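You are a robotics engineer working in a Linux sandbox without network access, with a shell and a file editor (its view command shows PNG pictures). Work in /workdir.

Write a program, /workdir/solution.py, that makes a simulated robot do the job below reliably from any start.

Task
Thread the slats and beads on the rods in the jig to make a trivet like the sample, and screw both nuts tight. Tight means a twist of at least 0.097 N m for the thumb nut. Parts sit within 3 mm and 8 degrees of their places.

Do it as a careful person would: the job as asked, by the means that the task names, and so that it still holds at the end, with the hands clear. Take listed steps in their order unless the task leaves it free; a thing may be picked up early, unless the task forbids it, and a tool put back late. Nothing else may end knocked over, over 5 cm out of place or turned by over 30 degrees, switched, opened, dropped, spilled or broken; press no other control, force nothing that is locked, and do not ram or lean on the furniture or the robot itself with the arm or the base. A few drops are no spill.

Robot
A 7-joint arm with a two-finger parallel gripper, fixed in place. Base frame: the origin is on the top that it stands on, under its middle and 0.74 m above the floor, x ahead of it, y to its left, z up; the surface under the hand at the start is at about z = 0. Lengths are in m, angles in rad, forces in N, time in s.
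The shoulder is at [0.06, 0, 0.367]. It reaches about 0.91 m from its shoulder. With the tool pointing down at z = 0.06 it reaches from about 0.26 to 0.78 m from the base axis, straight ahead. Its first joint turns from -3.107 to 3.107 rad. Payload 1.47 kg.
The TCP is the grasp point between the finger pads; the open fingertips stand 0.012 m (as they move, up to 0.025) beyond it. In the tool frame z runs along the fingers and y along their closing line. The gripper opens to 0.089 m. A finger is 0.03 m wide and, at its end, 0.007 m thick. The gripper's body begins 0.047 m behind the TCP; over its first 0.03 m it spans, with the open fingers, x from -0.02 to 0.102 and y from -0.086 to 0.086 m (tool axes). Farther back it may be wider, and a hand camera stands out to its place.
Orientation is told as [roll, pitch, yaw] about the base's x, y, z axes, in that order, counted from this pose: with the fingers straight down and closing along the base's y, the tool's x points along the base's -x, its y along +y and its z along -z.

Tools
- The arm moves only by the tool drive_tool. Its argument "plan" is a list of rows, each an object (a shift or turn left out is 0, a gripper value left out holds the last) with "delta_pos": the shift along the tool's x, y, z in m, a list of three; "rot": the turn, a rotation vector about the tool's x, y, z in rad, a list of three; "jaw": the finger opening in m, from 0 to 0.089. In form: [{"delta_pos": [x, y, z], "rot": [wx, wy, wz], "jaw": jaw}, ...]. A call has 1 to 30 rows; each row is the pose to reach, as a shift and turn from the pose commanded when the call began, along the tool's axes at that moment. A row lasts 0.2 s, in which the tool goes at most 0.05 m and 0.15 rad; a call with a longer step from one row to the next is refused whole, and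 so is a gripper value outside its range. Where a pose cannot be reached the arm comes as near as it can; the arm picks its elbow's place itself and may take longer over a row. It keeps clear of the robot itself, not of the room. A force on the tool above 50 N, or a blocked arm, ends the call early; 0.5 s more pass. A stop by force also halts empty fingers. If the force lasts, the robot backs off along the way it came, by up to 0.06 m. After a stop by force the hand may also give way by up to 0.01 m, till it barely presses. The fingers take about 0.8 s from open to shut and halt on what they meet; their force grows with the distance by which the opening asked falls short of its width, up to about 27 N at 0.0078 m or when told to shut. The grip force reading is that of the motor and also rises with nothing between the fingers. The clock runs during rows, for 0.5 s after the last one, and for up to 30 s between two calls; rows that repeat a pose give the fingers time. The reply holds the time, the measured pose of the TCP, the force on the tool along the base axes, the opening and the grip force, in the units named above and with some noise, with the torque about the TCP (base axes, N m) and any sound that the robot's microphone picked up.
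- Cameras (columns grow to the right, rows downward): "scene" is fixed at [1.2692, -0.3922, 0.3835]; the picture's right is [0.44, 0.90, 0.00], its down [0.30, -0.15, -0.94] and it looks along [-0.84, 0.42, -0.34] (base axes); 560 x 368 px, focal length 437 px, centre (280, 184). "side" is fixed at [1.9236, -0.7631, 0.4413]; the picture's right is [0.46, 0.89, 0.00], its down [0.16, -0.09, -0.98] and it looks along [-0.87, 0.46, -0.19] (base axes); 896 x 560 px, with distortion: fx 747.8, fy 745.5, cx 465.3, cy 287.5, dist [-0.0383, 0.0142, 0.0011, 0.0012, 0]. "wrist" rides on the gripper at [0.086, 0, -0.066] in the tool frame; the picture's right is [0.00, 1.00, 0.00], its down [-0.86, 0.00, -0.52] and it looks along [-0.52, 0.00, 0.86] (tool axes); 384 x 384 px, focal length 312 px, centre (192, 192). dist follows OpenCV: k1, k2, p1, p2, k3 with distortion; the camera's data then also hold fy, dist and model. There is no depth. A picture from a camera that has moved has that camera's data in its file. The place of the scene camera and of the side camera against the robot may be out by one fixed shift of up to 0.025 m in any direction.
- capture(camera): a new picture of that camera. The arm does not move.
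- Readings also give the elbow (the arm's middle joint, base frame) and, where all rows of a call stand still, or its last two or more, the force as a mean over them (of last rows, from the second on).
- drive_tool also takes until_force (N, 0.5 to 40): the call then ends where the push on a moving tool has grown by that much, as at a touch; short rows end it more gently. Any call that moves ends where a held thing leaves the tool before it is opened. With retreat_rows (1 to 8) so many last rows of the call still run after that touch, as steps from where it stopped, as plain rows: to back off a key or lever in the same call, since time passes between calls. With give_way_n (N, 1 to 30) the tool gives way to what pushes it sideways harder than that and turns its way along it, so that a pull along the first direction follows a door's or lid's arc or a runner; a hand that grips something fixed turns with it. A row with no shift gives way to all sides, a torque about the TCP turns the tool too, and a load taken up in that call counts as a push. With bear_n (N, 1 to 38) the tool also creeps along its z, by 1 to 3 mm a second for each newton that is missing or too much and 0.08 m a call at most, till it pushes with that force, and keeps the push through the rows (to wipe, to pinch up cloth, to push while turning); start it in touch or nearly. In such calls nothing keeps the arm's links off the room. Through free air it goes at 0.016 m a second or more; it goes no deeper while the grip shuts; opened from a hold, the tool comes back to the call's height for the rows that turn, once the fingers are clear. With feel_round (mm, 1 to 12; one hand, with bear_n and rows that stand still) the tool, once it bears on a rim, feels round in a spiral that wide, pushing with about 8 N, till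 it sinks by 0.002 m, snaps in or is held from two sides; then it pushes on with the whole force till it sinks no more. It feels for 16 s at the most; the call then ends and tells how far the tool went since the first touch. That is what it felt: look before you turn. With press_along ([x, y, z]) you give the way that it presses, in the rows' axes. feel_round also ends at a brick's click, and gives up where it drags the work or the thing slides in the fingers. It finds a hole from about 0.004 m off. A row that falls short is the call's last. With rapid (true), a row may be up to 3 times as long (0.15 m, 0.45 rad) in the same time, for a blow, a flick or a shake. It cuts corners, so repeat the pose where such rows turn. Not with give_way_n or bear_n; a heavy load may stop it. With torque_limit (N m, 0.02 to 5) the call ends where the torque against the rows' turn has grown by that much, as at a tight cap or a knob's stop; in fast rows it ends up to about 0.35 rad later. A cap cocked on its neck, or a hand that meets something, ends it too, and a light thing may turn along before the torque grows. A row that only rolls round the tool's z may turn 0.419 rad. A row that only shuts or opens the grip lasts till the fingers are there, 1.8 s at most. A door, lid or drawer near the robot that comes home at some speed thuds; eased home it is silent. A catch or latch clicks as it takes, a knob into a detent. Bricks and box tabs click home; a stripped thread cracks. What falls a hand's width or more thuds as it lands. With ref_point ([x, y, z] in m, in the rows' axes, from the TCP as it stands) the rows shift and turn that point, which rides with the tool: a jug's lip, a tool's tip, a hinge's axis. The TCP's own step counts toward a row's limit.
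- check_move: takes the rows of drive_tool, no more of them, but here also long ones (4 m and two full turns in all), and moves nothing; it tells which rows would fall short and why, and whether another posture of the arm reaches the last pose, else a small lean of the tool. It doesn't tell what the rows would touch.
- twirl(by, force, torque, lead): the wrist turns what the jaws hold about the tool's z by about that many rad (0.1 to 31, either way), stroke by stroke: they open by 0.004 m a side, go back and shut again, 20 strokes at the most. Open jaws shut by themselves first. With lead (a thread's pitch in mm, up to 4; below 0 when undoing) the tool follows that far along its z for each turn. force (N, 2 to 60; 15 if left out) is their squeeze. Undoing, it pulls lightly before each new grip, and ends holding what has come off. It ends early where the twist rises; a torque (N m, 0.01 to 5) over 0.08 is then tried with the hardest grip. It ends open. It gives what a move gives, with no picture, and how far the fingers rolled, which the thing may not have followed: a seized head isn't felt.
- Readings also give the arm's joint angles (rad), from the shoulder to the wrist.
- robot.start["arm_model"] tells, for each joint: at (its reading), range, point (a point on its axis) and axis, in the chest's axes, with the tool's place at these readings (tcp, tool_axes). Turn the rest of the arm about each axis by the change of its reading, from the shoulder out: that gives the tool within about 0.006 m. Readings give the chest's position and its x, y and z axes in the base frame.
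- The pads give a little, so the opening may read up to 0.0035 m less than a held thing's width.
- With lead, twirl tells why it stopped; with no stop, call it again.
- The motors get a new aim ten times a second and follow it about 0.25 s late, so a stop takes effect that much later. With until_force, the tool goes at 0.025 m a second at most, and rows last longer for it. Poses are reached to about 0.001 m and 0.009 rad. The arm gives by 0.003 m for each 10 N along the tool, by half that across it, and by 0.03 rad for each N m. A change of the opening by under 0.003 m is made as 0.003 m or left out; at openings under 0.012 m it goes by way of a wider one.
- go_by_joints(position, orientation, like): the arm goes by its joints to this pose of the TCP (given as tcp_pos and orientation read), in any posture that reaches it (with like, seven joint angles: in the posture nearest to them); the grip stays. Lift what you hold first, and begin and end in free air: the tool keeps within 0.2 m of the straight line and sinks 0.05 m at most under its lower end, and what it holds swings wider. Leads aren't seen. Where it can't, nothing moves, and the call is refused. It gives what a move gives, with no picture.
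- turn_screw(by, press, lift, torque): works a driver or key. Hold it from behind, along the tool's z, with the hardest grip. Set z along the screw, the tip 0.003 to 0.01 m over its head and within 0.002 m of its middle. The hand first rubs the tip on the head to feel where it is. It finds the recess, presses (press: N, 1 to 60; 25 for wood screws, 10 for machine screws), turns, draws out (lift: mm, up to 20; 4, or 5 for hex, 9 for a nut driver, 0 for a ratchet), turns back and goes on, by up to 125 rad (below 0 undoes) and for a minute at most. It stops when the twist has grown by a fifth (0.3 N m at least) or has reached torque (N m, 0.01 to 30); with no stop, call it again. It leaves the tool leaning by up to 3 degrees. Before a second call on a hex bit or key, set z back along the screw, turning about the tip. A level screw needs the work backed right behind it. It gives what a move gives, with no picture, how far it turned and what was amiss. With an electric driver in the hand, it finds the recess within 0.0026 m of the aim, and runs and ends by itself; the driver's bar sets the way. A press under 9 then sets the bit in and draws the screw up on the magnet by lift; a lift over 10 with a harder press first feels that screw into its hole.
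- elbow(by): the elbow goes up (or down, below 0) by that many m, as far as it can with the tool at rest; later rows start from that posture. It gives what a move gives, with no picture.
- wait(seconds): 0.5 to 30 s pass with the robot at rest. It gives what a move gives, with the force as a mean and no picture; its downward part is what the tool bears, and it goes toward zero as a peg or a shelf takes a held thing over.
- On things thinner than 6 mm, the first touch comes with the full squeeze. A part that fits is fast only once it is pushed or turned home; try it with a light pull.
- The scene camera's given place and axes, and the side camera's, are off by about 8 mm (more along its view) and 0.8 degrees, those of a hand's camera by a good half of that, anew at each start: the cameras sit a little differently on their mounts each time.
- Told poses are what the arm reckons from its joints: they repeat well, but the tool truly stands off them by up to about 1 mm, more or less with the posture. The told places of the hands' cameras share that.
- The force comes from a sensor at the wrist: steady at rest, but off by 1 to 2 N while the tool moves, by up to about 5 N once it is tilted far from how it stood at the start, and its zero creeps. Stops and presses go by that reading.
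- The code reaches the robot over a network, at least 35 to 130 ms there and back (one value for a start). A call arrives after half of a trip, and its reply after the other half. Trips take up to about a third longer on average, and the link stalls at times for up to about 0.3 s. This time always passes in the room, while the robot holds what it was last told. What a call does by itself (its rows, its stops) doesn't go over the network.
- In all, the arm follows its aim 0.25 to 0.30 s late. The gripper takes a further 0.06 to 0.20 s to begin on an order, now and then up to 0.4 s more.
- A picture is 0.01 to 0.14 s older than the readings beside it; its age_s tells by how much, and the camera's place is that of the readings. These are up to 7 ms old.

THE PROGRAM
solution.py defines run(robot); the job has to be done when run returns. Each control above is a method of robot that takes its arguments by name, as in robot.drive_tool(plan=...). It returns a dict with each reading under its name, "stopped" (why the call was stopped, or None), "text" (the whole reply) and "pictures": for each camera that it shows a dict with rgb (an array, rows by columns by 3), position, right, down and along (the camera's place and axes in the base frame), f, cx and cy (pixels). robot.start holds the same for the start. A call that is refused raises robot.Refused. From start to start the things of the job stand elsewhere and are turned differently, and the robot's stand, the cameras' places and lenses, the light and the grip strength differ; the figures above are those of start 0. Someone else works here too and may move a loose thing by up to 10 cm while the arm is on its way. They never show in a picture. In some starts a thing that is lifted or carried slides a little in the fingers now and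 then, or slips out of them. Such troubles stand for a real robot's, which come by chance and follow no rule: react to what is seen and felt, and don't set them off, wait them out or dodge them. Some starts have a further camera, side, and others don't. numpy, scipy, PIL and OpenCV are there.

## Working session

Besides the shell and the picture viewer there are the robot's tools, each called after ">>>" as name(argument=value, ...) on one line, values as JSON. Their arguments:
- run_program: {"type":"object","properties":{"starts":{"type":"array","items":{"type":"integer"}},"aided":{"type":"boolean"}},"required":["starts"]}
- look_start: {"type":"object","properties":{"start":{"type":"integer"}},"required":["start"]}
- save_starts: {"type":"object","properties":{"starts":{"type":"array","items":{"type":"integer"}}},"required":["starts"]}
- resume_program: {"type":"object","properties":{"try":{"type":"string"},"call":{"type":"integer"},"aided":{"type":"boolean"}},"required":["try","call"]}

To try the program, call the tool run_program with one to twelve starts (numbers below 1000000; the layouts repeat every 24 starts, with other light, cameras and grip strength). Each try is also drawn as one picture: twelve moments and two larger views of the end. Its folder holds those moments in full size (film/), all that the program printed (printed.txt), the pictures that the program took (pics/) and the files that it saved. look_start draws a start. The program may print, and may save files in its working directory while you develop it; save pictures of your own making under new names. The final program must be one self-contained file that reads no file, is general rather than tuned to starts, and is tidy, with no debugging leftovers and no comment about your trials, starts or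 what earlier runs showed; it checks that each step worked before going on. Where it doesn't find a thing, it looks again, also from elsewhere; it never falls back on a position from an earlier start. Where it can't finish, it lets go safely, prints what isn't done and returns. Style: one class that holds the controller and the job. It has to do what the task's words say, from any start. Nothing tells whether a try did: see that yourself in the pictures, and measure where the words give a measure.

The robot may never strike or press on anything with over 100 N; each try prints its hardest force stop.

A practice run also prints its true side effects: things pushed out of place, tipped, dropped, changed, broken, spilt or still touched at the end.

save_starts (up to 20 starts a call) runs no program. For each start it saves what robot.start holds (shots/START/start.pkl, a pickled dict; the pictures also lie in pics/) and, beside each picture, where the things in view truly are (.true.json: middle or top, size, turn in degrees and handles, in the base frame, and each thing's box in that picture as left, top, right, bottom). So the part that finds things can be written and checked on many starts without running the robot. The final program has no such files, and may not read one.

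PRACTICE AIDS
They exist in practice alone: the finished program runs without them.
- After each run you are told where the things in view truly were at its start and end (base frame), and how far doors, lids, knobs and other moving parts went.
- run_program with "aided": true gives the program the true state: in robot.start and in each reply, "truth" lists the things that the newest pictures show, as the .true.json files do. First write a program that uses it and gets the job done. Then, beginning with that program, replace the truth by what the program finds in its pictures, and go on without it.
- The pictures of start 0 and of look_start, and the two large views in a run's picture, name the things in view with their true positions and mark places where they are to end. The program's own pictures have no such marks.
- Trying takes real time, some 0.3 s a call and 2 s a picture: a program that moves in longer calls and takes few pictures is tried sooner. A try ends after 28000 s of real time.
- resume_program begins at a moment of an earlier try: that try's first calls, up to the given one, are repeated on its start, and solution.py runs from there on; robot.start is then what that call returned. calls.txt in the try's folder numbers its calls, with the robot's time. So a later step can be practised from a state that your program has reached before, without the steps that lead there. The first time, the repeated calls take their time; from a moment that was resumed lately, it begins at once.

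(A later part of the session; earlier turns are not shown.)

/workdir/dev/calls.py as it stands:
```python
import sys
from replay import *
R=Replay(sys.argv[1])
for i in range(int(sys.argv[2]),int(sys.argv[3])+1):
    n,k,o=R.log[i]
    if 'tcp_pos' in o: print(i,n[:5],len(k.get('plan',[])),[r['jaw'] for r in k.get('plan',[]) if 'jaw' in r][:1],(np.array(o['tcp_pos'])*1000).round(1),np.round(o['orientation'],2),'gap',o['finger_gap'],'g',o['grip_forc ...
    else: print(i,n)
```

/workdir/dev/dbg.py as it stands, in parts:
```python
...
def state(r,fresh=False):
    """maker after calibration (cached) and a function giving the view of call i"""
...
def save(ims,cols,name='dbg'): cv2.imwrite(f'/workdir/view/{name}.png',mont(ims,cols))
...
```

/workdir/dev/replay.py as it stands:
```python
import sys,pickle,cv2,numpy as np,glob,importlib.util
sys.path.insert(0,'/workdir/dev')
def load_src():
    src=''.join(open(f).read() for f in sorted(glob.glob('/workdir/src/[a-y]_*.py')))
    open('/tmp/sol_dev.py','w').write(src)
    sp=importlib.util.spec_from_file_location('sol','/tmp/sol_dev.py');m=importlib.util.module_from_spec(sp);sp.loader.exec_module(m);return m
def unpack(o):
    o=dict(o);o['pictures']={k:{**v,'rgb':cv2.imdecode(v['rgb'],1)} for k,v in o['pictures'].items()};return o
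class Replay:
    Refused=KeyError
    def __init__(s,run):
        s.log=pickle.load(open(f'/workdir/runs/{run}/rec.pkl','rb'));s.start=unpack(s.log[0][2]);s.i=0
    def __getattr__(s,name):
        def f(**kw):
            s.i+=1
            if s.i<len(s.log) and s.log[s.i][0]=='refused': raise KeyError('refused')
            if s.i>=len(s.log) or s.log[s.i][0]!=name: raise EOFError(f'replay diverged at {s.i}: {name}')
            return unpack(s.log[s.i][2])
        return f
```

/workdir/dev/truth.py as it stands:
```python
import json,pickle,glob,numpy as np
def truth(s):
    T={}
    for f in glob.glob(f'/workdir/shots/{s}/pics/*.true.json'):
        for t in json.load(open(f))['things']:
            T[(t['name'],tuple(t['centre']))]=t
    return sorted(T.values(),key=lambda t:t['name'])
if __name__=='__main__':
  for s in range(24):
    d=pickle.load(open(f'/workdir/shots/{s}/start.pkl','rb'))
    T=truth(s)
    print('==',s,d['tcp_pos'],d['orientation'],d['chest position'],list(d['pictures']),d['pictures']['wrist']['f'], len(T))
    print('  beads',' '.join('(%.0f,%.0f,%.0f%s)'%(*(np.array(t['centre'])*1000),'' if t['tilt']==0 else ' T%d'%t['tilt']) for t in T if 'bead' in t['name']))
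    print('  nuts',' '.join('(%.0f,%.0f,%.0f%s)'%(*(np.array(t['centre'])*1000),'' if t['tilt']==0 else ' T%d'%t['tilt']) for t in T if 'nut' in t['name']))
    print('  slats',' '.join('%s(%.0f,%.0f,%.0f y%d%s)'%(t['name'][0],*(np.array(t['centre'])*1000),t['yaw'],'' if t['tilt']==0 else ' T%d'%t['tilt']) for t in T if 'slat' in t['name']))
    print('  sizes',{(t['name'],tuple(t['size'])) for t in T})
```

```bash
cd /workdir/dev; python3 summ.py '019_*' | cut -c1-190
```

```text
== 019_start17 The trivet is built and both nuts are tight. | refused 0 stock 2 putdown 4 calls 850
   #229 measure(dark[620.5 259.9 7.5] y55 t0 m0.85 h1.18 v0, [3]) -> False TRUE dark slat [671. 212. 8.] y-131 t0
   #706 tighten([532.1  78.1   0. ], 0.1728) -> 0.1 grip 27.7 
   #850 tighten([628.4  77.9   0. ], 0.1731) -> 0.1 grip 28.1 
== 019_start21 The trivet is built and both nuts are tight. | refused 0 stock 1 putdown 3 calls 834
   #691 tighten([ 254.5 -356.4    0. ], 0.1736) ->  grip 28.4 
   #834 tighten([ 322.6 -424.2    0. ], 0.1734) ->  grip 28.0 
== 019_start23 The trivet is built and both nuts are tight. | refused 0 stock 8 putdown 7 calls 1243
   #191 TEXT stopped in row 5: the held thing left the tool; the commanded pose is now the measured one
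   #191 drive stopped at [642.6 195. 158.7] aim [642.27 194.71 288. ] F [ 0.2 -0.1 0.1] stopped in row 5: the held thing left the tool; the commanded pos
   #191 start_on_rods([530.6 27.9 0. ], 0.0050) -> False
   #199 seen_seated(pale, [530.6 27.9 0. ], 0.0391) -> False
   #204 felt_seated(pale, [530.6 27.9 0. ], 0.0391) -> False
   #297 TEXT heard: thud
   #297 TEXT stopped in row 6: the held thing left the tool; the commanded pose is now the measured one
   #297 drive stopped at [ 399.9 -186. 208.6] aim [ 400.86 -186.55 289. ] F [ 0.3 0.1 -0.7] stopped in row 6: the held thing left the tool; the commanded
   #297 start_on_rods([530.6 27.9 0. ], 0.0050) -> False
   #305 seen_seated(pale, [530.6 27.9 0. ], 0.0391) -> False
   #310 felt_seated(pale, [530.6 27.9 0. ], 0.0391) -> False
   #576 TEXT stopped in row 6: the held thing left the tool; the commanded pose is now the measured one
   #576 drive stopped at [640.8 178.9 199.8] aim [641.22 178.83 288.5 ] F [ 0.6 -0.2 -0.8] stopped in row 6: the held thing left the tool; the commanded 
   #759 TEXT heard: thud
   #759 TEXT stopped in row 4: the held thing left the tool; the commanded pose is now the measured one
   #759 drive stopped at [483. -42.4 231.9] aim [483.36 -42.55 232.2 ] F [ 0.2 -0.2 0. ] stopped in row 4: the held thing left the tool; the commanded po
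   #759 start_on_rods([482.5 27.4 0. ], 0.0050) -> False
   #767 seen_seated(bead, [482.5 27.4 0. ], 0.1369) -> False
   #774 felt_seated(bead, [482.5 27.4 0. ], 0.1369) -> False
   #888 TEXT stopped in row 8: the held thing left the tool; the commanded pose is now the measured one
   #1089 tighten([482.5  27.4   0. ], 0.1734) -> 0. grip 27.5 
   #1243 tighten([578.6  28.4   0. ], 0.1732) -> 0. grip 27.5 
== 019_start24 The trivet is built and both nuts are tight. | refused 0 stock 4 putdown 6 calls 950
   #343 drive stopped at [533.1 78.1 199.2] aim [532.82 77.63 197.4 ] F [-0.4 -0.3 0.2] guard row 6
   #419 TEXT heard: thud
   #419 TEXT stopped: the held thing left the tool; the commanded pose is now the measured one
   #419 swing False go_by_joints [580.58 7.9 288.5 ] [ 0.42 -0.01 -0.11 2.14 -0. 1.02 0.01] the held thing left the tool; the commanded pose is now the m
   #419 start_on_rods([579.9 77.9 0. ], 0.0050) -> False
   #426 seen_seated(dark, [579.9 77.9 0. ], 0.1219) -> False
   #431 felt_seated(dark, [579.9 77.9 0. ], 0.1219) -> False
   #827 tighten([531.8  77.6   0. ], 0.1735) -> 0.1 grip 27.8 
   #950 tighten([628.   78.2   0. ], 0.1732) -> 0.1 grip 28.0 
== 019_start26 d value encountered in cast
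  margin = room[tuple((np.round((p + body)[:, :2] / 0.004).astype(int) + 300).T)].min()
EXC IndexError: index -9223372036854775508 is out of bounds for axis 0 with size 600 | refused 0 stock 2 putdown 2 calls 398
   #60 measure(bead[556. 13.3 6.3] y0 t0 m0.91 h1.00 v9, [namespace(p=array([0.55459052, 0.053369) -> False TRUE black bead [571. 89. 6.] y2 t0
   IndexError: index -9223372036854775508 is out of bounds for axis 0 with size 600
== 019_start30 The trivet is built and both nuts are tight. | refused 0 stock 3 putdown 6 calls 950
   #136 check_held() -> False pale[ 0. 0. 21.] y180 t0 m0.82 h1.46 v6
   #136 start_on_rods([ 288.9 -390.4 0. ], 0.0050) -> False
   #346 check_held() -> False bead[ 0. 0. 21.9] y-90 t0 m0.82 h1.35 v6
   #346 start_on_rods([ 322.7 -424.5 0. ], 0.0050) -> False
   #657 drive stopped at [ 323.6 -425.3 199.2] aim [ 323.63 -425.46 197.2 ] F [-0.4 0.4 0.3] guard row 6
   #832 tighten([ 255.1 -356.2    0. ], 0.1730) ->  grip 27.9 
   #950 tighten([ 322.7 -424.5    0. ], 0.1728) ->  grip 28.4 
== 019_start32 The trivet is built and both nuts are tight. | refused 0 stock 1 putdown 3 calls 871
   #110 TEXT heard: thud
   #721 tighten([ 326.2 -355.8    0. ], 0.1729) ->  grip 28.0 
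   #871 tighten([ 394.  -423.9    0. ], 0.1736) ->  grip 27.9 
== 019_start34 The trivet is built and both nuts are tight. | refused 0 stock 5 putdown 5 calls 982
   #66 measure(bead[356.9 -12.7 6.3] y0 t0 m0.93 h1.09 v12, [3]) -> False TRUE black bead [423. 13. 6.] y66 t0
   #440 TEXT stopped in row 1: the held thing left the tool; the commanded pose is now the measured one
   #441 pick(dark[ 863.1 -156.5 7.5] y91 t90 m0.66 h0.03 v4) -> False gap 46.1 held None
   #600 TEXT out of reach, approached as far as the arm can: row 4 (row 4: the arm would meet the robot's body; short by 0.01 m and 0.0 rad)
   #600 drive stopped at [173. 14. 163.8] aim [172.96 14. 76.45] F [-0.3 0.2 -0.1] None
   #600 pick(bead[169. 15.6 6.3] y0 t0 m0.59 h0.63 v3) -> False gap 26.3 held None
   #852 tighten([432.2 -70.9   0. ], 0.1728) -> 0.1 grip 27.2 
   #982 tighten([528.4 -71.2   0. ], 0.1723) -> 0.1 grip 28.0 
== 019_start40 Not finished: too many steps have gone wrong. Still to be fitted: 2 x nut, 1 x pale. | refused 1 stock 15 putdown 7 calls 1016
   #116 TEXT heard: thud
   #116 TEXT stopped in row 4: the held thing left the tool; the commanded pose is now the measured one
   #116 drive stopped at [475.8 346.1 232.1] aim [475.92 346.43 232.3 ] F [ 0.1 -0.3 0. ] stopped in row 4: the held thing left the tool; the commanded p
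   #116 start_on_rods([425.9 395.4 0. ], 0.0050) -> False
   #124 seen_seated(pale, [425.9 395.4 0. ], 0.0391) -> False
   #129 felt_seated(pale, [425.9 395.4 0. ], 0.0391) -> False
   #500 TEXT heard: thud
   #500 TEXT stopped: the held thing left the tool; the commanded pose is now the measured one
   #500 swing False go_by_joints [442.02 312.32 288.22] [ 0.56 0.03 0.06 2.11 -0. 1.02 -0.07] the held thing left the tool; the commanded pose is now the
   #500 start_on_rods([392. 361.3 0. ], 0.0050) -> False
   #507 seen_seated(bead, [392. 361.3 0. ], 0.1369) -> False
   #514 felt_seated(bead, [392. 361.3 0. ], 0.1369) -> False
   #662 TEXT stopped: the held thing left the tool; the commanded pose is now the measured one
   #662 swing False go_by_joints [509.07 379.77 288.41] [ 0.53 0.17 0.03 1.9 0. 1.08 -0.05] the held thing left the tool; the commanded pose is now the m
   #662 start_on_rods([459.8 429.5 0. ], 0.0050) -> False
   #669 seen_seated(bead, [459.8 429.5 0. ], 0.1369) -> False
   #676 felt_seated(bead, [459.8 429.5 0. ], 0.1369) -> False
   #792 TEXT stopped in row 5: the held thing left the tool; the commanded pose is now the measured one
   #823 grip_for(pale[347.6 773.7 7.5] y46 t90 m0.81 h0.05 v2) -> None
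   #845 grip_for(pale[347.5 772. 10.7] y45 t74 m0.89 h0.07 v2) -> None
   #865 grip_for(pale[348.2 771.8 17.3] y46 t74 m0.90 h0.04 v2) -> None [12s]
   #916 grip_for(pale[347.5 772.3 11.1] y45 t74 m0.89 h0.06 v2) -> None
   #936 grip_for(pale[348. 772.3 16.5] y46 t74 m0.90 h0.03 v2) -> None [11s]
   #987 grip_for(pale[348.3 772. 18. ] y46 t74 m0.89 h0.04 v2) -> None [11s]
== 019_start42 The trivet is built and both nuts are tight. | refused 1 stock 3 putdown 5 calls 933
   #94 pick(bead[374.2 -59. 6.3] y0 t0 m0.88 h1.39 v13) -> False gap 28.1 held None
   #738 tighten([481.4 -72.2   0. ], 0.1738) -> 0.1 grip 25.8 
   #819 drive stopped at [578. -72. 201.6] aim [577.7 -72.14 198.9 ] F [ 0.3 -0.1 0.5] guard row 5
   #820 TEXT the tool went since the first touch: [-0.0005, -0.0004, -0.0044]
   #820 feel_for_hole() -> True [577.7 -72.4 197.2] chest axes: [[1.0, 0.0, 0.0001], [0.0, 1.0, 0.0], [-0.0001, 0.0, 1.0]]
   #933 tighten([577.4 -72.1   0. ], 0.1724) -> 0.1 grip 26.7 
== 019_start43 The trivet is built and both nuts are tight. | refused 0 stock 2 putdown 3 calls 991
   #108 measure(pale[356.3 598.8 7.5] y163 t0 m0.79 h0.63 v5, [3]) -> False TRUE black bead [334. 516. 6.] y-145 t0
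   #772 tighten([391.3 360.9   0. ], 0.1732) -> 0.1 grip 20.1 
   #796 drive stopped at [459.8 429.3 201. ] aim [459.71 428.97 198.21] F [-1.2 -0.4 0. ] guard row 5
   #797 TEXT the tool went since the first touch: [0.0, 0.0011, -0.0005]
   #797 feel_for_hole() -> True [459.8 430.6 196.9] chest axes: [[1.0, 0.0, 0.0001], [0.0, 1.0, 0.0001], [-0.0001, -0.0001, 1.0]]
   #991 tighten([459.4 428.7   0. ], 0.1731) -> 0.1 grip 19.5 
== 019_start46 Not finished: too many steps have gone wrong. Still to be fitted: 1 x nut. | refused 0 stock 15 putdown 5 calls 1426
   #232 drive stopped at [534.6 28.7 202.3] aim [534.72 28.49 200.5 ] F [-0.1 0.2 0.2] guard row 6
   #397 TEXT stopped in row 3: the held thing left the tool; the commanded pose is now the measured one
   #397 drive stopped at [580.2 27.5 218.2] aim [580.25 28.19 218.32] F [0.7 0. 0. ] stopped in row 3: the held thing left the tool; the commanded pose i
   #402 start_on_rods([580.5 28.2 0. ], 0.0050) -> False
   #410 seen_seated(dark, [580.5 28.2 0. ], 0.1219) -> False
   #415 felt_seated(dark, [580.5 28.2 0. ], 0.1219) -> False
   #462 TEXT out of reach, approached as far as the arm can: row 7 (row 7: the arm is stretched; short by 0.02 m and 0.0 rad)
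   #462 drive stopped at [ 663.2 -111.4 268.4] aim [ 663.85 -111.88 288.38] F [ 0. -0.3 -0.4] None
   #462 pick(dark[ 600.4 -100.4 7.5] y170 t0 m0.77 h0.85 v0) -> False gap 20.4 held None
   #463 TEXT out of reach, approached as far as the arm can: row 2 (row 2: the arm is stretched; short by 0.011 m and 0.0 rad)
   #463 drive stopped at [ 660.7 -110.7 277.3] aim [ 663.2 -111.4 288.36] F [ 0.4 -0.3 -0.6] None
   #658 TEXT heard: thud
   #658 TEXT stopped: the held thing left the tool; the commanded pose is now the measured one
   #658 swing False go_by_joints [532.28 -41.5 288.21] [ 0.09 0.1 -0.13 2.04 0.02 1. -0.09] the held thing left the tool; the commanded pose is now the m
   #658 start_on_rods([532.5 28.5 0. ], 0.0035) -> False
   #658 screw([532.5 28.5 0. ]) -> False
   #925 tighten([532.5  28.5   0. ], 0.1727) -> 0.1 grip 27.5 
```

```bash
cd /workdir/runs; grep -n 'tighten' 019_start*/notes.txt | sed -E 's/ +/ /g' | cut -c1-60,75-420 | awk '{print substr($0,1,330)}' | head -24; echo; tail -22 019_start26/notes.txt | cut -c1-220
```

```text
019_start17/notes.txt:197: #706 tighten([532.1 78.1 0. ], 0.0 0.03 0.02 0.03 0.01 0.00 0.03 0.05 0.04 0.04 0.05 0.06 0.08 0.06 0.06 0.06 0.06 0.05 0.06 0.07 0.08 0.07 0.08 0.08 0.09 0.09 0.08 0.09 0.09 0.10 0.09 0.12 0.13 0.11 0.10 0.10 0.12 0.13 0.12 0.12 0.12 0.13 0.13 0.14 0.14 0.15 0.16 0.13 0.16 0.18 0.19 grip 27.7 F [-0.2,
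019_start17/notes.txt:220: #850 tighten([628.4 77.9 0. ], 0.0 0.06 0.06 0.04 0.05 0.06 0.07 0.05 0.05 0.06 0.07 0.06 0.06 0.09 0.08 0.06 0.07 0.08 0.10 0.07 0.07 0.10 0.09 0.13 0.11 0.11 0.11 0.11 0.12 0.10 0.11 0.12 0.11 0.12 0.16 0.15 0.22 0.15 0.18 0.18 grip 28.1 F [-0.3, 0.7, 0.2] 
019_start21/notes.txt:173: #691 tighten([ 254.5 -356.4 0. ],1500 0.02 0.02 0.02 0.03 0.03 0.03 0.03 0.03 0.04 0.05 0.03 0.02 0.03 0.04 0.06 0.04 0.05 0.04 0.06 0.05 0.04 0.05 0.06 0.06 0.07 0.07 0.06 0.08 0.08 0.08 0.07 0.08 0.10 0.10 0.11 0.11 0.10 0.12 0.13 0.11 0.12 0.11 0.11 0.12 0.13 0.11 0.09 0.09 0.09 0.08 0.07 0.09 0.07 
019_start21/notes.txt:190: #834 tighten([ 322.6 -424.2 0. ],1500 -0.02 -0.02 -0.03 -0.04 0.01 0.02 0.01 0.02 0.03 0.02 0.02 0.02 0.02 0.03 0.02 0.02 0.03 0.04 0.03 0.02 0.03 0.03 0.03 0.02 0.05 0.05 0.03 0.02 0.02 0.03 0.05 0.04 0.03 0.06 0.05 0.06 0.04 0.07 0.06 0.08 0.05 0.07 0.10 0.08 0.08 0.08 0.10 0.08 0.08 0.11 0.11 0.10 0
019_start23/notes.txt:326: #1089 tighten([482.5 27.4 0. ], 000 0.06 0.07 0.08 0.07 0.07 0.07 0.08 0.08 0.08 0.07 0.08 0.08 0.09 0.10 0.08 0.09 0.09 0.10 0.10 0.09 0.11 0.11 0.11 0.10 0.09 0.10 0.08 0.07 0.08 0.07 0.07 0.05 0.05 0.03 0.03 0.03 0.02 0.01 0.00 0.04 0.07 0.09 0.10 0.11 0.12 0.11 0.12 0.12 0.12 0.13 0.12 0.13 0.13 0.
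019_start23/notes.txt:343: #1243 tighten([578.6 28.4 0. ], 075 0.04 0.04 0.04 0.05 0.05 0.06 0.05 0.05 0.06 0.06 0.07 0.07 0.06 0.07 0.05 0.06 0.07 0.07 0.07 0.06 0.07 0.07 0.08 0.08 0.07 0.07 0.07 0.08 0.09 0.08 0.09 0.10 0.09 0.07 0.06 0.07 0.06 0.05 0.04 0.04 0.05 0.03 0.00 -0.01 0.00 0.00 0.03 0.06 0.10 0.10 0.09 0.08 0.10 0
019_start24/notes.txt:218: #827 tighten([531.8 77.6 0. ], 0.5 0.03 0.03 0.03 0.04 0.04 0.04 0.04 0.05 0.05 0.04 0.04 0.05 0.05 0.04 0.05 0.05 0.05 0.06 0.06 0.06 0.06 0.06 0.06 0.07 0.06 0.08 0.08 0.11 0.08 0.08 0.10 0.12 0.10 0.10 0.10 0.12 0.11 0.12 0.13 0.21 0.12 0.14 0.14 0.18 0.15 grip 27.8 F [-1.0, -0.3, -0.2] 
019_start24/notes.txt:235: #950 tighten([628. 78.2 0. ], 0.1 0.05 0.06 0.05 0.05 0.05 0.06 0.06 0.06 0.06 0.08 0.06 0.07 0.08 0.08 0.07 0.08 0.09 0.08 0.08 0.09 0.09 0.09 0.11 0.11 0.12 0.12 0.11 0.12 0.13 0.12 0.13 0.14 0.20 0.22 grip 28.0 F [-0.3, -0.3, -0.8] 
019_start30/notes.txt:230: #832 tighten([ 255.1 -356.2 0. ],1650 0.06 0.06 0.06 0.07 0.08 0.06 0.06 0.08 0.07 0.08 0.09 0.08 0.06 0.08 0.07 0.06 0.06 0.03 0.03 0.03 0.02 0.06 0.07 0.06 0.10 0.09 0.09 0.09 0.09 0.09 0.09 0.10 0.10 0.10 0.12 0.11 0.10 0.11 0.12 0.12 0.12 0.12 0.13 0.14 0.14 0.16 0.13 0.15 0.20 0.23 grip 27.9 F [-0
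019_start30/notes.txt:247: #950 tighten([ 322.7 -424.5 0. ],1600 0.09 0.08 0.10 0.10 0.10 0.10 0.09 0.09 0.10 0.09 0.10 0.11 0.11 0.12 0.11 0.11 0.12 0.11 0.14 0.11 0.13 0.13 0.14 0.14 0.14 0.16 0.15 0.14 0.17 0.18 0.16 0.20 0.26 grip 28.4 F [-0.1, -0.1, 0.5] 
019_start32/notes.txt:178: #721 tighten([ 326.2 -355.8 0. ],1500 0.02 0.02 0.03 0.02 0.01 0.03 0.03 0.02 0.03 0.04 0.05 0.05 0.04 0.05 0.05 0.04 0.03 0.05 0.05 0.04 0.02 0.03 0.03 0.02 0.02 -0.01 -0.01 -0.02 -0.02 -0.03 -0.04 -0.01 0.02 0.05 0.05 0.05 0.06 0.05 0.05 0.05 0.06 0.08 0.07 0.08 0.08 0.09 0.09 0.09 0.09 0.10 0.11 0.1
019_start32/notes.txt:195: #871 tighten([ 394. -423.9 0. ], 500 0.03 0.03 0.03 0.03 0.04 0.04 0.05 0.04 0.05 0.04 0.05 0.04 0.04 0.02 0.03 0.03 0.00 0.02 0.01 0.02 0.00 -0.02 -0.03 -0.05 -0.05 0.00 0.03 0.05 0.05 0.04 0.06 0.06 0.05 0.05 0.06 0.07 0.05 0.06 0.08 0.08 0.07 0.06 0.08 0.08 0.13 0.09 0.09 0.11 0.09 0.11 0.11 0.12 0.
019_start34/notes.txt:236: #852 tighten([432.2 -70.9 0. ], 000 0.04 0.04 0.04 0.05 0.04 0.04 0.04 0.05 0.06 0.05 0.05 0.05 0.06 0.04 0.04 0.03 0.02 0.03 0.02 -0.01 -0.01 -0.02 -0.03 -0.02 0.02 0.04 0.06 0.07 0.05 0.06 0.08 0.08 0.08 0.08 0.07 0.08 0.10 0.09 0.09 0.10 0.10 0.12 0.11 0.11 0.12 0.12 0.15 0.15 grip 27.2 F [0.4, 0.5,
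019_start34/notes.txt:253: #982 tighten([528.4 -71.2 0. ], 075 -0.03 -0.03 -0.03 -0.04 0.00 0.03 0.03 0.04 0.03 0.04 0.03 0.05 0.05 0.05 0.04 0.06 0.05 0.06 0.06 0.06 0.08 0.08 0.06 0.07 0.07 0.06 0.06 0.07 0.08 0.08 0.08 0.09 0.10 0.11 0.10 0.10 0.12 0.13 0.12 0.12 0.14 0.16 grip 28.0 F [0.2, 1.3, -0.8] 
019_start42/notes.txt:204: #738 tighten([481.4 -72.2 0. ], 000 0.04 0.04 0.03 0.03 0.05 0.04 0.03 0.04 0.04 0.05 0.05 0.05 0.04 0.04 0.06 0.07 0.06 0.07 0.07 0.07 0.07 0.06 0.06 0.07 0.08 0.09 0.06 0.06 0.08 0.08 0.07 0.08 0.10 0.10 0.10 0.10 0.11 0.11 0.14 0.11 0.12 0.12 0.12 0.14 0.13 0.14 0.18 0.16 grip 25.8 F [0.3, -0.2, -0.
019_start42/notes.txt:236: #933 tighten([577.4 -72.1 0. ], 000 0.02 -0.01 0.02 0.04 0.05 0.06 0.06 0.04 0.06 0.06 0.05 0.05 0.08 0.06 0.05 0.06 0.07 0.08 0.07 0.07 0.09 0.09 0.09 0.09 0.10 0.10 0.11 0.10 0.11 0.10 0.11 0.10 0.09 0.12 0.12 0.12 0.13 0.12 0.12 0.14 0.15 0.15 0.16 0.19 0.15 0.24 0.17 grip 26.7 F [0.7, -0.3, 0.2] 
019_start43/notes.txt:198: #772 tighten([391.3 360.9 0. ], 000 0.02 0.02 0.01 0.02 0.03 0.03 0.02 0.03 0.04 0.05 0.05 0.04 0.04 0.04 0.02 0.02 0.03 0.03 0.04 0.00 0.01 0.00 0.00 -0.01 -0.02 -0.02 -0.05 -0.01 0.02 0.04 0.04 0.04 0.05 0.06 0.07 0.06 0.06 0.07 0.08 0.07 0.07 0.08 0.08 0.07 0.08 0.10 0.15 0.11 0.09 0.09 0.10 0.10 0.
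019_start43/notes.txt:218: #991 tighten([459.4 428.7 0. ], 025 -0.03 0.00 0.00 0.01 0.01 0.01 0.01 0.01 0.03 0.02 0.02 0.04 0.02 0.02 0.03 0.04 0.04 0.04 0.04 0.04 0.05 0.04 0.05 0.07 0.06 0.05 0.08 0.07 0.07 0.07 0.08 0.08 0.09 0.09 0.11 0.08 0.10 0.11 0.15 0.08 0.09 0.11 0.09 0.07 0.08 0.08 0.08 0.06 0.09 0.07 0.05 0.04 0.04 0
019_start46/notes.txt:232: #925 tighten([532.5 28.5 0. ], 0.0 0.05 0.04 0.06 0.05 0.05 0.04 0.07 0.07 0.05 0.04 0.05 0.07 0.06 0.05 0.04 0.06 0.04 0.04 0.03 0.02 0.02 0.01 -0.01 -0.02 -0.01 -0.02 -0.05 -0.04 0.01 0.00 0.07 0.07 0.09 0.08 0.06 0.08 0.08 0.09 0.08 0.10 0.10 0.11 0.11 0.11 0.11 0.12 0.12 0.11 0.15 0.14 grip 27.5 F 

  File "solution.py", line 1434, in g
    try: o = f(*a, **k)
             ~^^^^^^^^^
  File "solution.py", line 1285, in add
    self.fetch(kind)
    ~~~~~~~~~~^^^^^^
  File "solution.py", line 1157, in fetch
    self.put_down()
    ~~~~~~~~~~~~~^^
  File "solution.py", line 1434, in g
    try: o = f(*a, **k)
             ~^^^^^^^^^
  File "solution.py", line 1125, in put_down
    spot = self.best_pose(self.clear_spots(lean), self.obstacles())
  File "solution.py", line 916, in best_pose
    for option in sorted(options, key=lambda option: option.cost):
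                  ~~~~~~^^^^^^^^^^^^^^^^^^^^^^^^^^^^^^^^^^^^^^^^^
  File "solution.py", line 1023, in clear_spots
    margin = room[tuple((np.round((p + body)[:, :2] / 0.004).astype(int) + 300).T)].min()
             ~~~~^^^^^^^^^^^^^^^^^^^^^^^^^^^^^^^^^^^^^^^^^^^^^^^^^^^^^^^^^^^^^^^^^^
IndexError: index -9223372036854775508 is out of bounds for axis 0 with size 600
```

```bash
cd /workdir/runs; awk '/#7[5-9][0-9] |#8[0-3][0-9] /' 019_start40/notes.txt | cut -c1-230 | head -30; echo; awk '/#39[0-9] |#4[0-6][0-9] /' 019_start46/notes.txt | cut -c1-230 | head -40
```

```text
  #758 measure(bead[515.7 316.8   6.3] y0 t0 m0.86 h1.39 v4, [3]) -> True TRUE black bead [515. 316.   6.] y14 t0 
  #758 grip_for(bead[515.7 316.8   6.3] y0 t0 m0.86 h1.39 v4) -> pose[516. 317.  28.] tilt 0 gap 28 cost 0.0 room 20.0 sq True  
 #762 pick(bead[515.7 316.8   6.3] y0 t0 m0.86 h1.39 v4) -> True gap 13.2 held bead[-0.4  0.  21.4] y-90 t0 m0.86 h1.39 v4 
  #766 check_held() -> True bead[-0.   0.  21.4] y110 t0 m0.93 h1.39 v4 
 #771 start_on_rods([459.8 429.5   0. ], 0.0050) -> True  
 #777 seen_seated(bead, [459.8 429.5   0. ], 0.1369) -> True  
#777 add(bead, [1]) -> None  [10s]
  #777 grip_for(pale[376.7 733.1   7.5] y34 t0 m0.86 h1.08 v2) -> pose[380. 730.  34.] tilt 22 gap 32 cost 11.5 room 6.5 sq False  
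  #787 measure(pale[376.8 733.1   7.5] y34 t0 m0.86 h1.19 v2, [3]) -> True TRUE pale slat [376. 732.   8.] y34 t0 
  #787 grip_for(pale[376.8 733.1   7.5] y34 t0 m0.86 h1.19 v2) -> pose[380. 730.  34.] tilt 22 gap 32 cost 11.5 room 6.6 sq False  
 #791 pick(pale[376.8 733.1   7.5] y34 t0 m0.86 h1.19 v2) -> True gap 16.0 held pale[-10.3   0.   25.9] y0 t21 m0.86 h1.19 v2 
    #792 TEXT stopped in row 5: the held thing left the tool; the commanded pose is now the measured one
    #792 drive stopped at [379.8 730.  178.5] aim [379.6  729.8  296.25] F [ 0.1 -0.8 -1.2] stopped in row 5: the held thing left the tool; the commanded pose is now the measured one
 #792 put_down() -> None  
 #814 take_stock([10]) -> None 
  #814 grip_for(pale[347.7 771.8  16.9] y45 t74 m0.89 h0.04 v2) -> pose[360. 760.  38.] tilt 44 gap 28 cost 24.5 room 3.2 sq False  [14s]
  #823 measure(pale[347.6 773.7   7.5] y46 t90 m0.81 h0.05 v2, [3]) -> True TRUE pale slat [348. 772.   8.] y45 t90 
  #823 grip_for(pale[347.6 773.7   7.5] y46 t90 m0.81 h0.05 v2) -> None  
 #823 pick(pale[347.6 773.7   7.5] y46 t90 m0.81 h0.05 v2) -> False gap 27.7 held None [18s]

 #392 pick(dark[620.  260.3   7.5] y-155 t0 m0.84 h1.63 v0) -> True gap 16.0 held dark[ 0.1  0.  20.9] y180 t0 m0.84 h1.63 v0 
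  #396 check_held() -> True dark[ 0.2  0.  21.8] y180 t0 m0.69 h1.63 v0 
    #397 TEXT stopped in row 3: the held thing left the tool; the commanded pose is now the measured one
    #397 drive stopped at [580.2  27.5 218.2] aim [580.25  28.19 218.32] F [0.7 0.  0. ] stopped in row 3: the held thing left the tool; the commanded pose is now the measured one
 #402 start_on_rods([580.5  28.2   0. ], 0.0050) -> False  
 #410 seen_seated(dark, [580.5  28.2   0. ], 0.1219) -> False  
 #415 felt_seated(dark, [580.5  28.2   0. ], 0.1219) -> False  
 #444 take_stock([10]) -> None 
  #444 grip_for(dark[584.1  -2.3  29.5] y168 t0 m0.63 h1.16 v8) -> pose[641. -24.  49.] tilt 38 gap 29 cost 19.0 room 4.9 sq False  [119s]
  #451 measure(dark[583.1  -2.6  29.5] y168 t0 m0.77 h0.85 v8, [namespace(p=array([ 0.63378856, -0.0593) -> True TRUE black bead [629.  28.  88.] y-58 t0 
  #451 grip_for(dark[583.1  -2.6  29.5] y168 t0 m0.77 h0.85 v8) -> pose[637. -24.  49.] tilt 34 gap 29 cost 18.6 room 4.5 sq False  [112s]
 #455 pick(dark[583.1  -2.6  29.5] y168 t0 m0.77 h0.85 v8) -> True gap 16.0 held dark[-46.1   0.   40.4] y180 t21 m0.77 h0.85 v8 [231s]
    #459 drive stopped at [ 656.9 -110.6   30.3] aim [ 656.43 -110.45   22.96] F [ 0.3 -0.5  0.1] stopped in row 16: the force on the tool changed by as much as was asked; the commanded po
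 #461 put_down() -> None  
  #461 grip_for(dark[ 600.4 -100.4    7.5] y170 t0 m0.77 h0.85 v0) -> pose[ 600. -100.   29.] tilt 0 gap 30 cost 0.0 room 20.0 sq True  
    #462 TEXT out of reach, approached as far as the arm can: row 7 (row 7: the arm is stretched; short by 0.02 m and 0.0 rad)
    #462 drive stopped at [ 663.2 -111.4  268.4] aim [ 663.85 -111.88  288.38] F [ 0.  -0.3 -0.4] None
 #462 pick(dark[ 600.4 -100.4    7.5] y170 t0 m0.77 h0.85 v0) -> False gap 20.4 held None 
    #463 TEXT out of reach, approached as far as the arm can: row 2 (row 2: the arm is stretched; short by 0.011 m and 0.0 rad)
    #463 drive stopped at [ 660.7 -110.7  277.3] aim [ 663.2  -111.4   288.36] F [ 0.4 -0.3 -0.6] None
```

View /workdir/runs/019_start46/film.png

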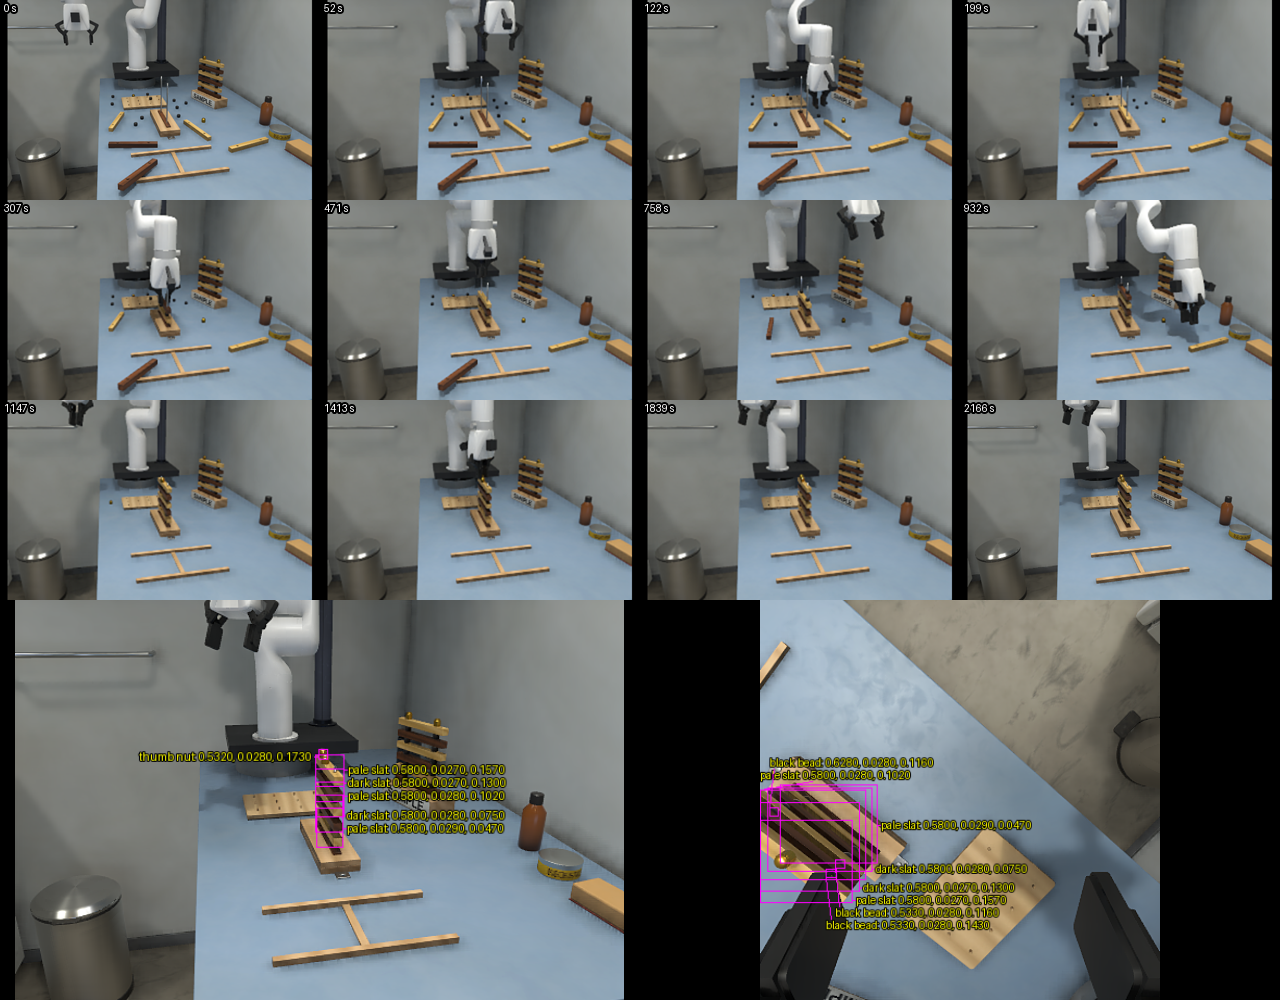

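```bash
cd /workdir/runs; grep -n -i 'nut\|take_stock' 019_start46/notes.txt | cut -c1-200 | grep -v nut_height | head -40; cd ../dev; python3 truth.py | grep -A2 '^== 22' | grep nuts; python3 - <<'E'
import pickle,numpy as np
L=pickle.load(open('/workdir/runs/019_start46/rec.pkl','rb'))
last=None
for i,l in enumerate(L):
    T=l[2].get('truth') or []
    s=[tuple((np.array(t['centre'])*1000).round().astype(int).tolist())+(t['tilt'],) for t in T if 'nut' in t['name']]
    if s and s!=last and l[0] in('capture','start'): print(i,s); last=s
E
```

```text
2:#52 take_stock([17]) -> None 
8:      nut[249.4 -47.4   8.6] y0 t0 m0.88 h0.00 v10
9:      nut[591.6 183.6   8.6] y0 t0 m0.89 h0.00 v8
126: #444 take_stock([10]) -> None 
129:      nut[591.4 183.6   8.6] y0 t0 m0.95 h0.00 v7
130:      nut[249.3 -47.2   8.6] y0 t0 m0.87 h0.00 v4
145: #484 take_stock([10]) -> None 
148:      nut[591.6 183.8   8.6] y0 t0 m0.87 h0.00 v5
149:      nut[249.2 -47.3   8.6] y0 t0 m0.81 h0.00 v4
198: #643 grip_for(nut[591.6 183.8   8.6] y0 t0 m0.87 h0.00 v5) -> pose[592. 184.  28.] tilt 0 gap 29 cost 0.0 room 20.0 sq True  
199: #652 measure(nut[591.7 183.6   8.6] y0 t0 m0.87 h0.00 v5, [3]) -> True  
200: #652 grip_for(nut[591.7 183.6   8.6] y0 t0 m0.87 h0.00 v5) -> pose[592. 184.  28.] tilt 0 gap 29 cost 0.0 room 20.0 sq True  
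201:#656 pick(nut[591.7 183.6   8.6] y0 t0 m0.87 h0.00 v5) -> True gap 14.8 held nut[-0.2  0.  19.6] y0 t0 m0.87 h0.00 v5 
207:#708 take_stock([10]) -> None 
208:      nut[249.2 -47.1   8.6] y0 t0 m0.89 h0.00 v11 
209: #708 grip_for(nut[249.2 -47.1   8.6] y0 t0 m0.89 h0.00 v11) -> pose[254. -47.  29.] tilt 10 gap 29 cost 5.5 room 7.1 sq False  
210: #719 measure(nut[249.7 -47.7   8.6] y0 t0 m0.95 h0.00 v11, [3]) -> True TRUE thumb nut [249. -48.   9.] y23 t0 
211: #719 grip_for(nut[249.7 -47.7   8.6] y0 t0 m0.95 h0.00 v11) -> pose[254. -48.  29.] tilt 10 gap 29 cost 5.5 room 6.7 sq False  
212:#723 pick(nut[249.7 -47.7   8.6] y0 t0 m0.95 h0.00 v11) -> True gap 13.9 held nut[-1.   0.  21.8] y-179 t10 m0.95 h0.00 v11 
215:#783 take_stock([10]) -> None 
216:      nut[ 320.  -158.8    8.6] y0 t0 m0.88 h0.00 v9 
217: #783 grip_for(nut[ 320.  -158.8    8.6] y0 t0 m0.88 h0.00 v9) -> pose[ 320. -159.   28.] tilt 0 gap 29 cost 0.0 room 20.0 sq True  
218: #794 measure(nut[ 320.4 -159.3    8.6] y0 t0 m0.96 h0.00 v9, [3]) -> True TRUE thumb nut [ 320. -160.    9.] y-9 t0 
219: #794 grip_for(nut[ 320.4 -159.3    8.6] y0 t0 m0.96 h0.00 v9) -> pose[ 320. -159.   28.] tilt 0 gap 29 cost 0.0 room 20.0 sq True  
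220:#801 pick(nut[ 320.4 -159.3    8.6] y0 t0 m0.96 h0.00 v9) -> True gap 13.9 held nut[ 0.3  0.  20. ] y135 t0 m0.96 h0.00 v9 
221:  #806 check_held() -> True nut[-0.  0. 20.] y-8 t0 m0.96 h0.00 v9 
234:#976 take_stock([10]) -> None  
235:#1026 take_stock([10]) -> None  
236:#1076 take_stock([10]) -> None  
237:#1126 take_stock([10]) -> None  
238:#1176 take_stock([10]) -> None  
239:#1226 take_stock([10]) -> None  
240:#1276 take_stock([10]) -> None  
241:#1326 take_stock([10]) -> None  
242:#1376 take_stock([10]) -> None  
243:#1426 take_stock([10]) -> None  
  nuts (249,-48,9)
0 [(249, -48, 9, 0)]
737 [(320, -160, 9, 0)]
806 [(531, -41, 213, 0)]
813 [(532, 28, 178, 0)]
820 [(532, 28, 177, 0)]
834 [(532, 28, 176, 0)]
841 [(532, 28, 175, 0)]
855 [(532, 28, 174, 0)]
862 [(532, 28, 173, 0)]
```

```bash
cd /workdir/dev; cat > t_m.py <<'E'
from dbg import *
run,a,b=sys.argv[1],int(sys.argv[2]),int(sys.argv[3])
m,view=state(run)
ims=[]
for i in [i for i in m.caps if a<=i<=b]:
    v=view(i); im=v.rgb[...,::-1].copy(); cv2.putText(im,str(i),(3,14),0,0.5,(0,255,255),1); ims.append(im)
save(ims,int(sys.argv[4]) if len(sys.argv)>4 else 5)
E
python3 t_m.py 019_start46 926 976; python3 calls.py 019_start46 655 660
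```

```text
655 drive 5 [] [592.1 183.4  28.3] [ 0.    0.   -2.81] gap 0.0281 g 0.1 F [1.0, 0.1, -0.3] [-0.02, 0.16, 0.02] t 1027.5 None
656 drive 2 [0] [592.  183.3  28.2] [ 0.    0.   -2.81] gap 0.0148 g 28.0 F [1.0, 0.1, -0.3] [-0.01, 0.16, 0.02] t 1029.0 None
657 drive 9 [] [591.4 183.8 288.8] [ 0.    0.   -2.81] gap 0.0148 g 28.1 F [0.9, -0.1, -0.5] [0.02, 0.14, 0.01] t 1031.6 None
658 go_by 0 [] [548.9 -15.2 289.4] [-0.01  0.01 -3.1 ] gap 0.0 g 22.6 F [1.5, -1.9, -0.4] [0.2, 0.22, 0.02] t 1033.0 the held thing left the tool; 
659 go_by 0 [] [ 477.3 -262.   380.6] [0.   0.3  2.59] gap 0.0 g 22.7 F [1.3, 0.1, -0.2] [0.0, 0.2, -0.03] t 1034.8 None
660 drive 6 [] [ 308.2 -154.8  379.7] [0.   0.3  2.59] gap 0.0 g 22.5 F [1.2, 0.1, -0.1] [0.0, 0.19, -0.02] t 1037.0 None
```

View /workdir/view/dbg.png

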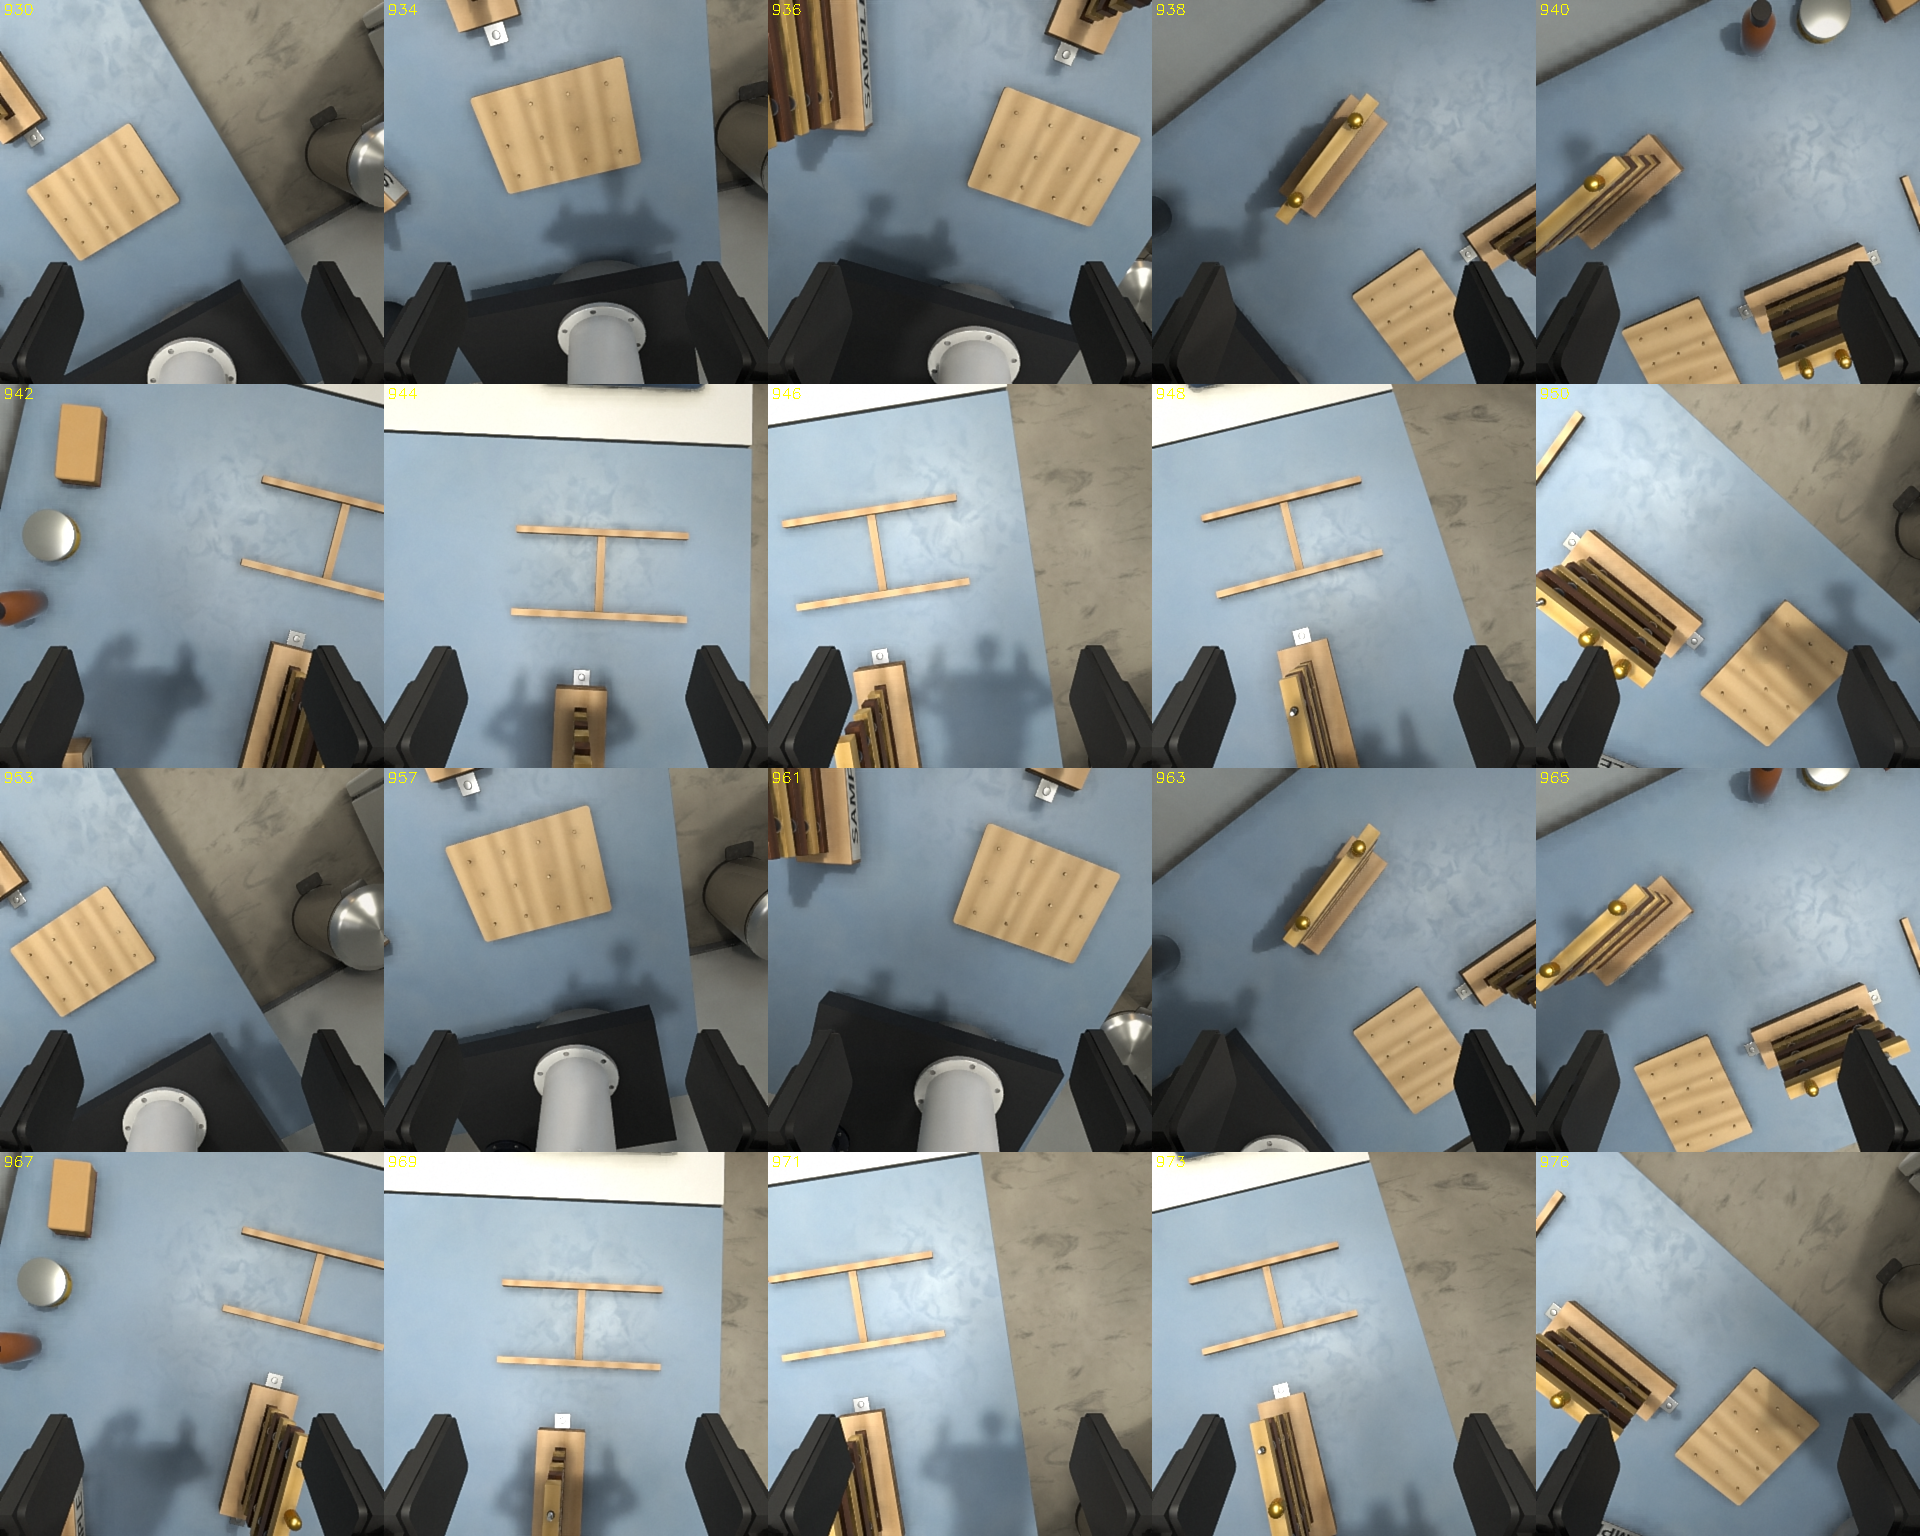

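```bash
cd /workdir/dev; python3 t_m.py 019_start40 793 823; python3 - <<'E'
import pickle,numpy as np,re,glob
for f in sorted(glob.glob('/workdir/runs/019_*/rec.pkl')):
    L=pickle.load(open(f,'rb'))
    for i,l in enumerate(L):
        if 'left the tool' in str(l[2].get('stopped')):
            j=max(k for k in range(i) if L[k][0]=='drive_tool' and L[k][1]['plan'][0].get('jaw')==0)
            print(f[14:25],i,l[0],'p',np.round(np.array(l[2]['tcp_pos'])*1000),'from',np.round(np.array(L[i-1][2].get('tcp_pos',[0,0,0]))*1000),'since grip %.1fs'%(l[2]['clock']-L[j][2]['clock']),'w',L[j][2]['finger_gap'])
E
```

```text
019_start23 191 drive_tool p [643. 195. 159.] from [642. 195.  28.] since grip 1.7s w 0.016
019_start23 297 drive_tool p [ 400. -186.  209.] from [ 401. -186.   29.] since grip 1.7s w 0.016
019_start23 576 drive_tool p [641. 179. 200.] from [642. 179.  28.] since grip 1.7s w 0.016
019_start23 759 drive_tool p [483. -42. 232.] from [483. -44. 288.] since grip 5.5s w 0.0137
019_start23 888 drive_tool p [ 644. -137.   60.] from [ 644. -136.  291.] since grip 7.7s w 0.016
019_start24 419 go_by_joints p [493. 137. 298.] from [340. 240. 289.] since grip 3.8s w 0.016
019_start34 440 drive_tool p [ 862. -116.   44.] from [ 860. -116.   40.] since grip 38.2s w 0.0137
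019_start40 116 drive_tool p [476. 346. 232.] from [476. 346. 288.] since grip 5.1s w 0.016
019_start40 500 go_by_joints p [439. 266. 293.] from [391.  85. 288.] since grip 3.8s w 0.014
019_start40 662 go_by_joints p [493. 274. 299.] from [440. 140. 289.] since grip 3.8s w 0.014
019_start40 792 drive_tool p [380. 730. 178.] from [379. 730.  35.] since grip 2.7s w 0.016
019_start46 397 drive_tool p [580.  28. 218.] from [0 0 0] since grip 8.3s w 0.016
019_start46 658 go_by_joints p [549. -15. 289.] from [591. 184. 289.] since grip 4.0s w 0.0148
```

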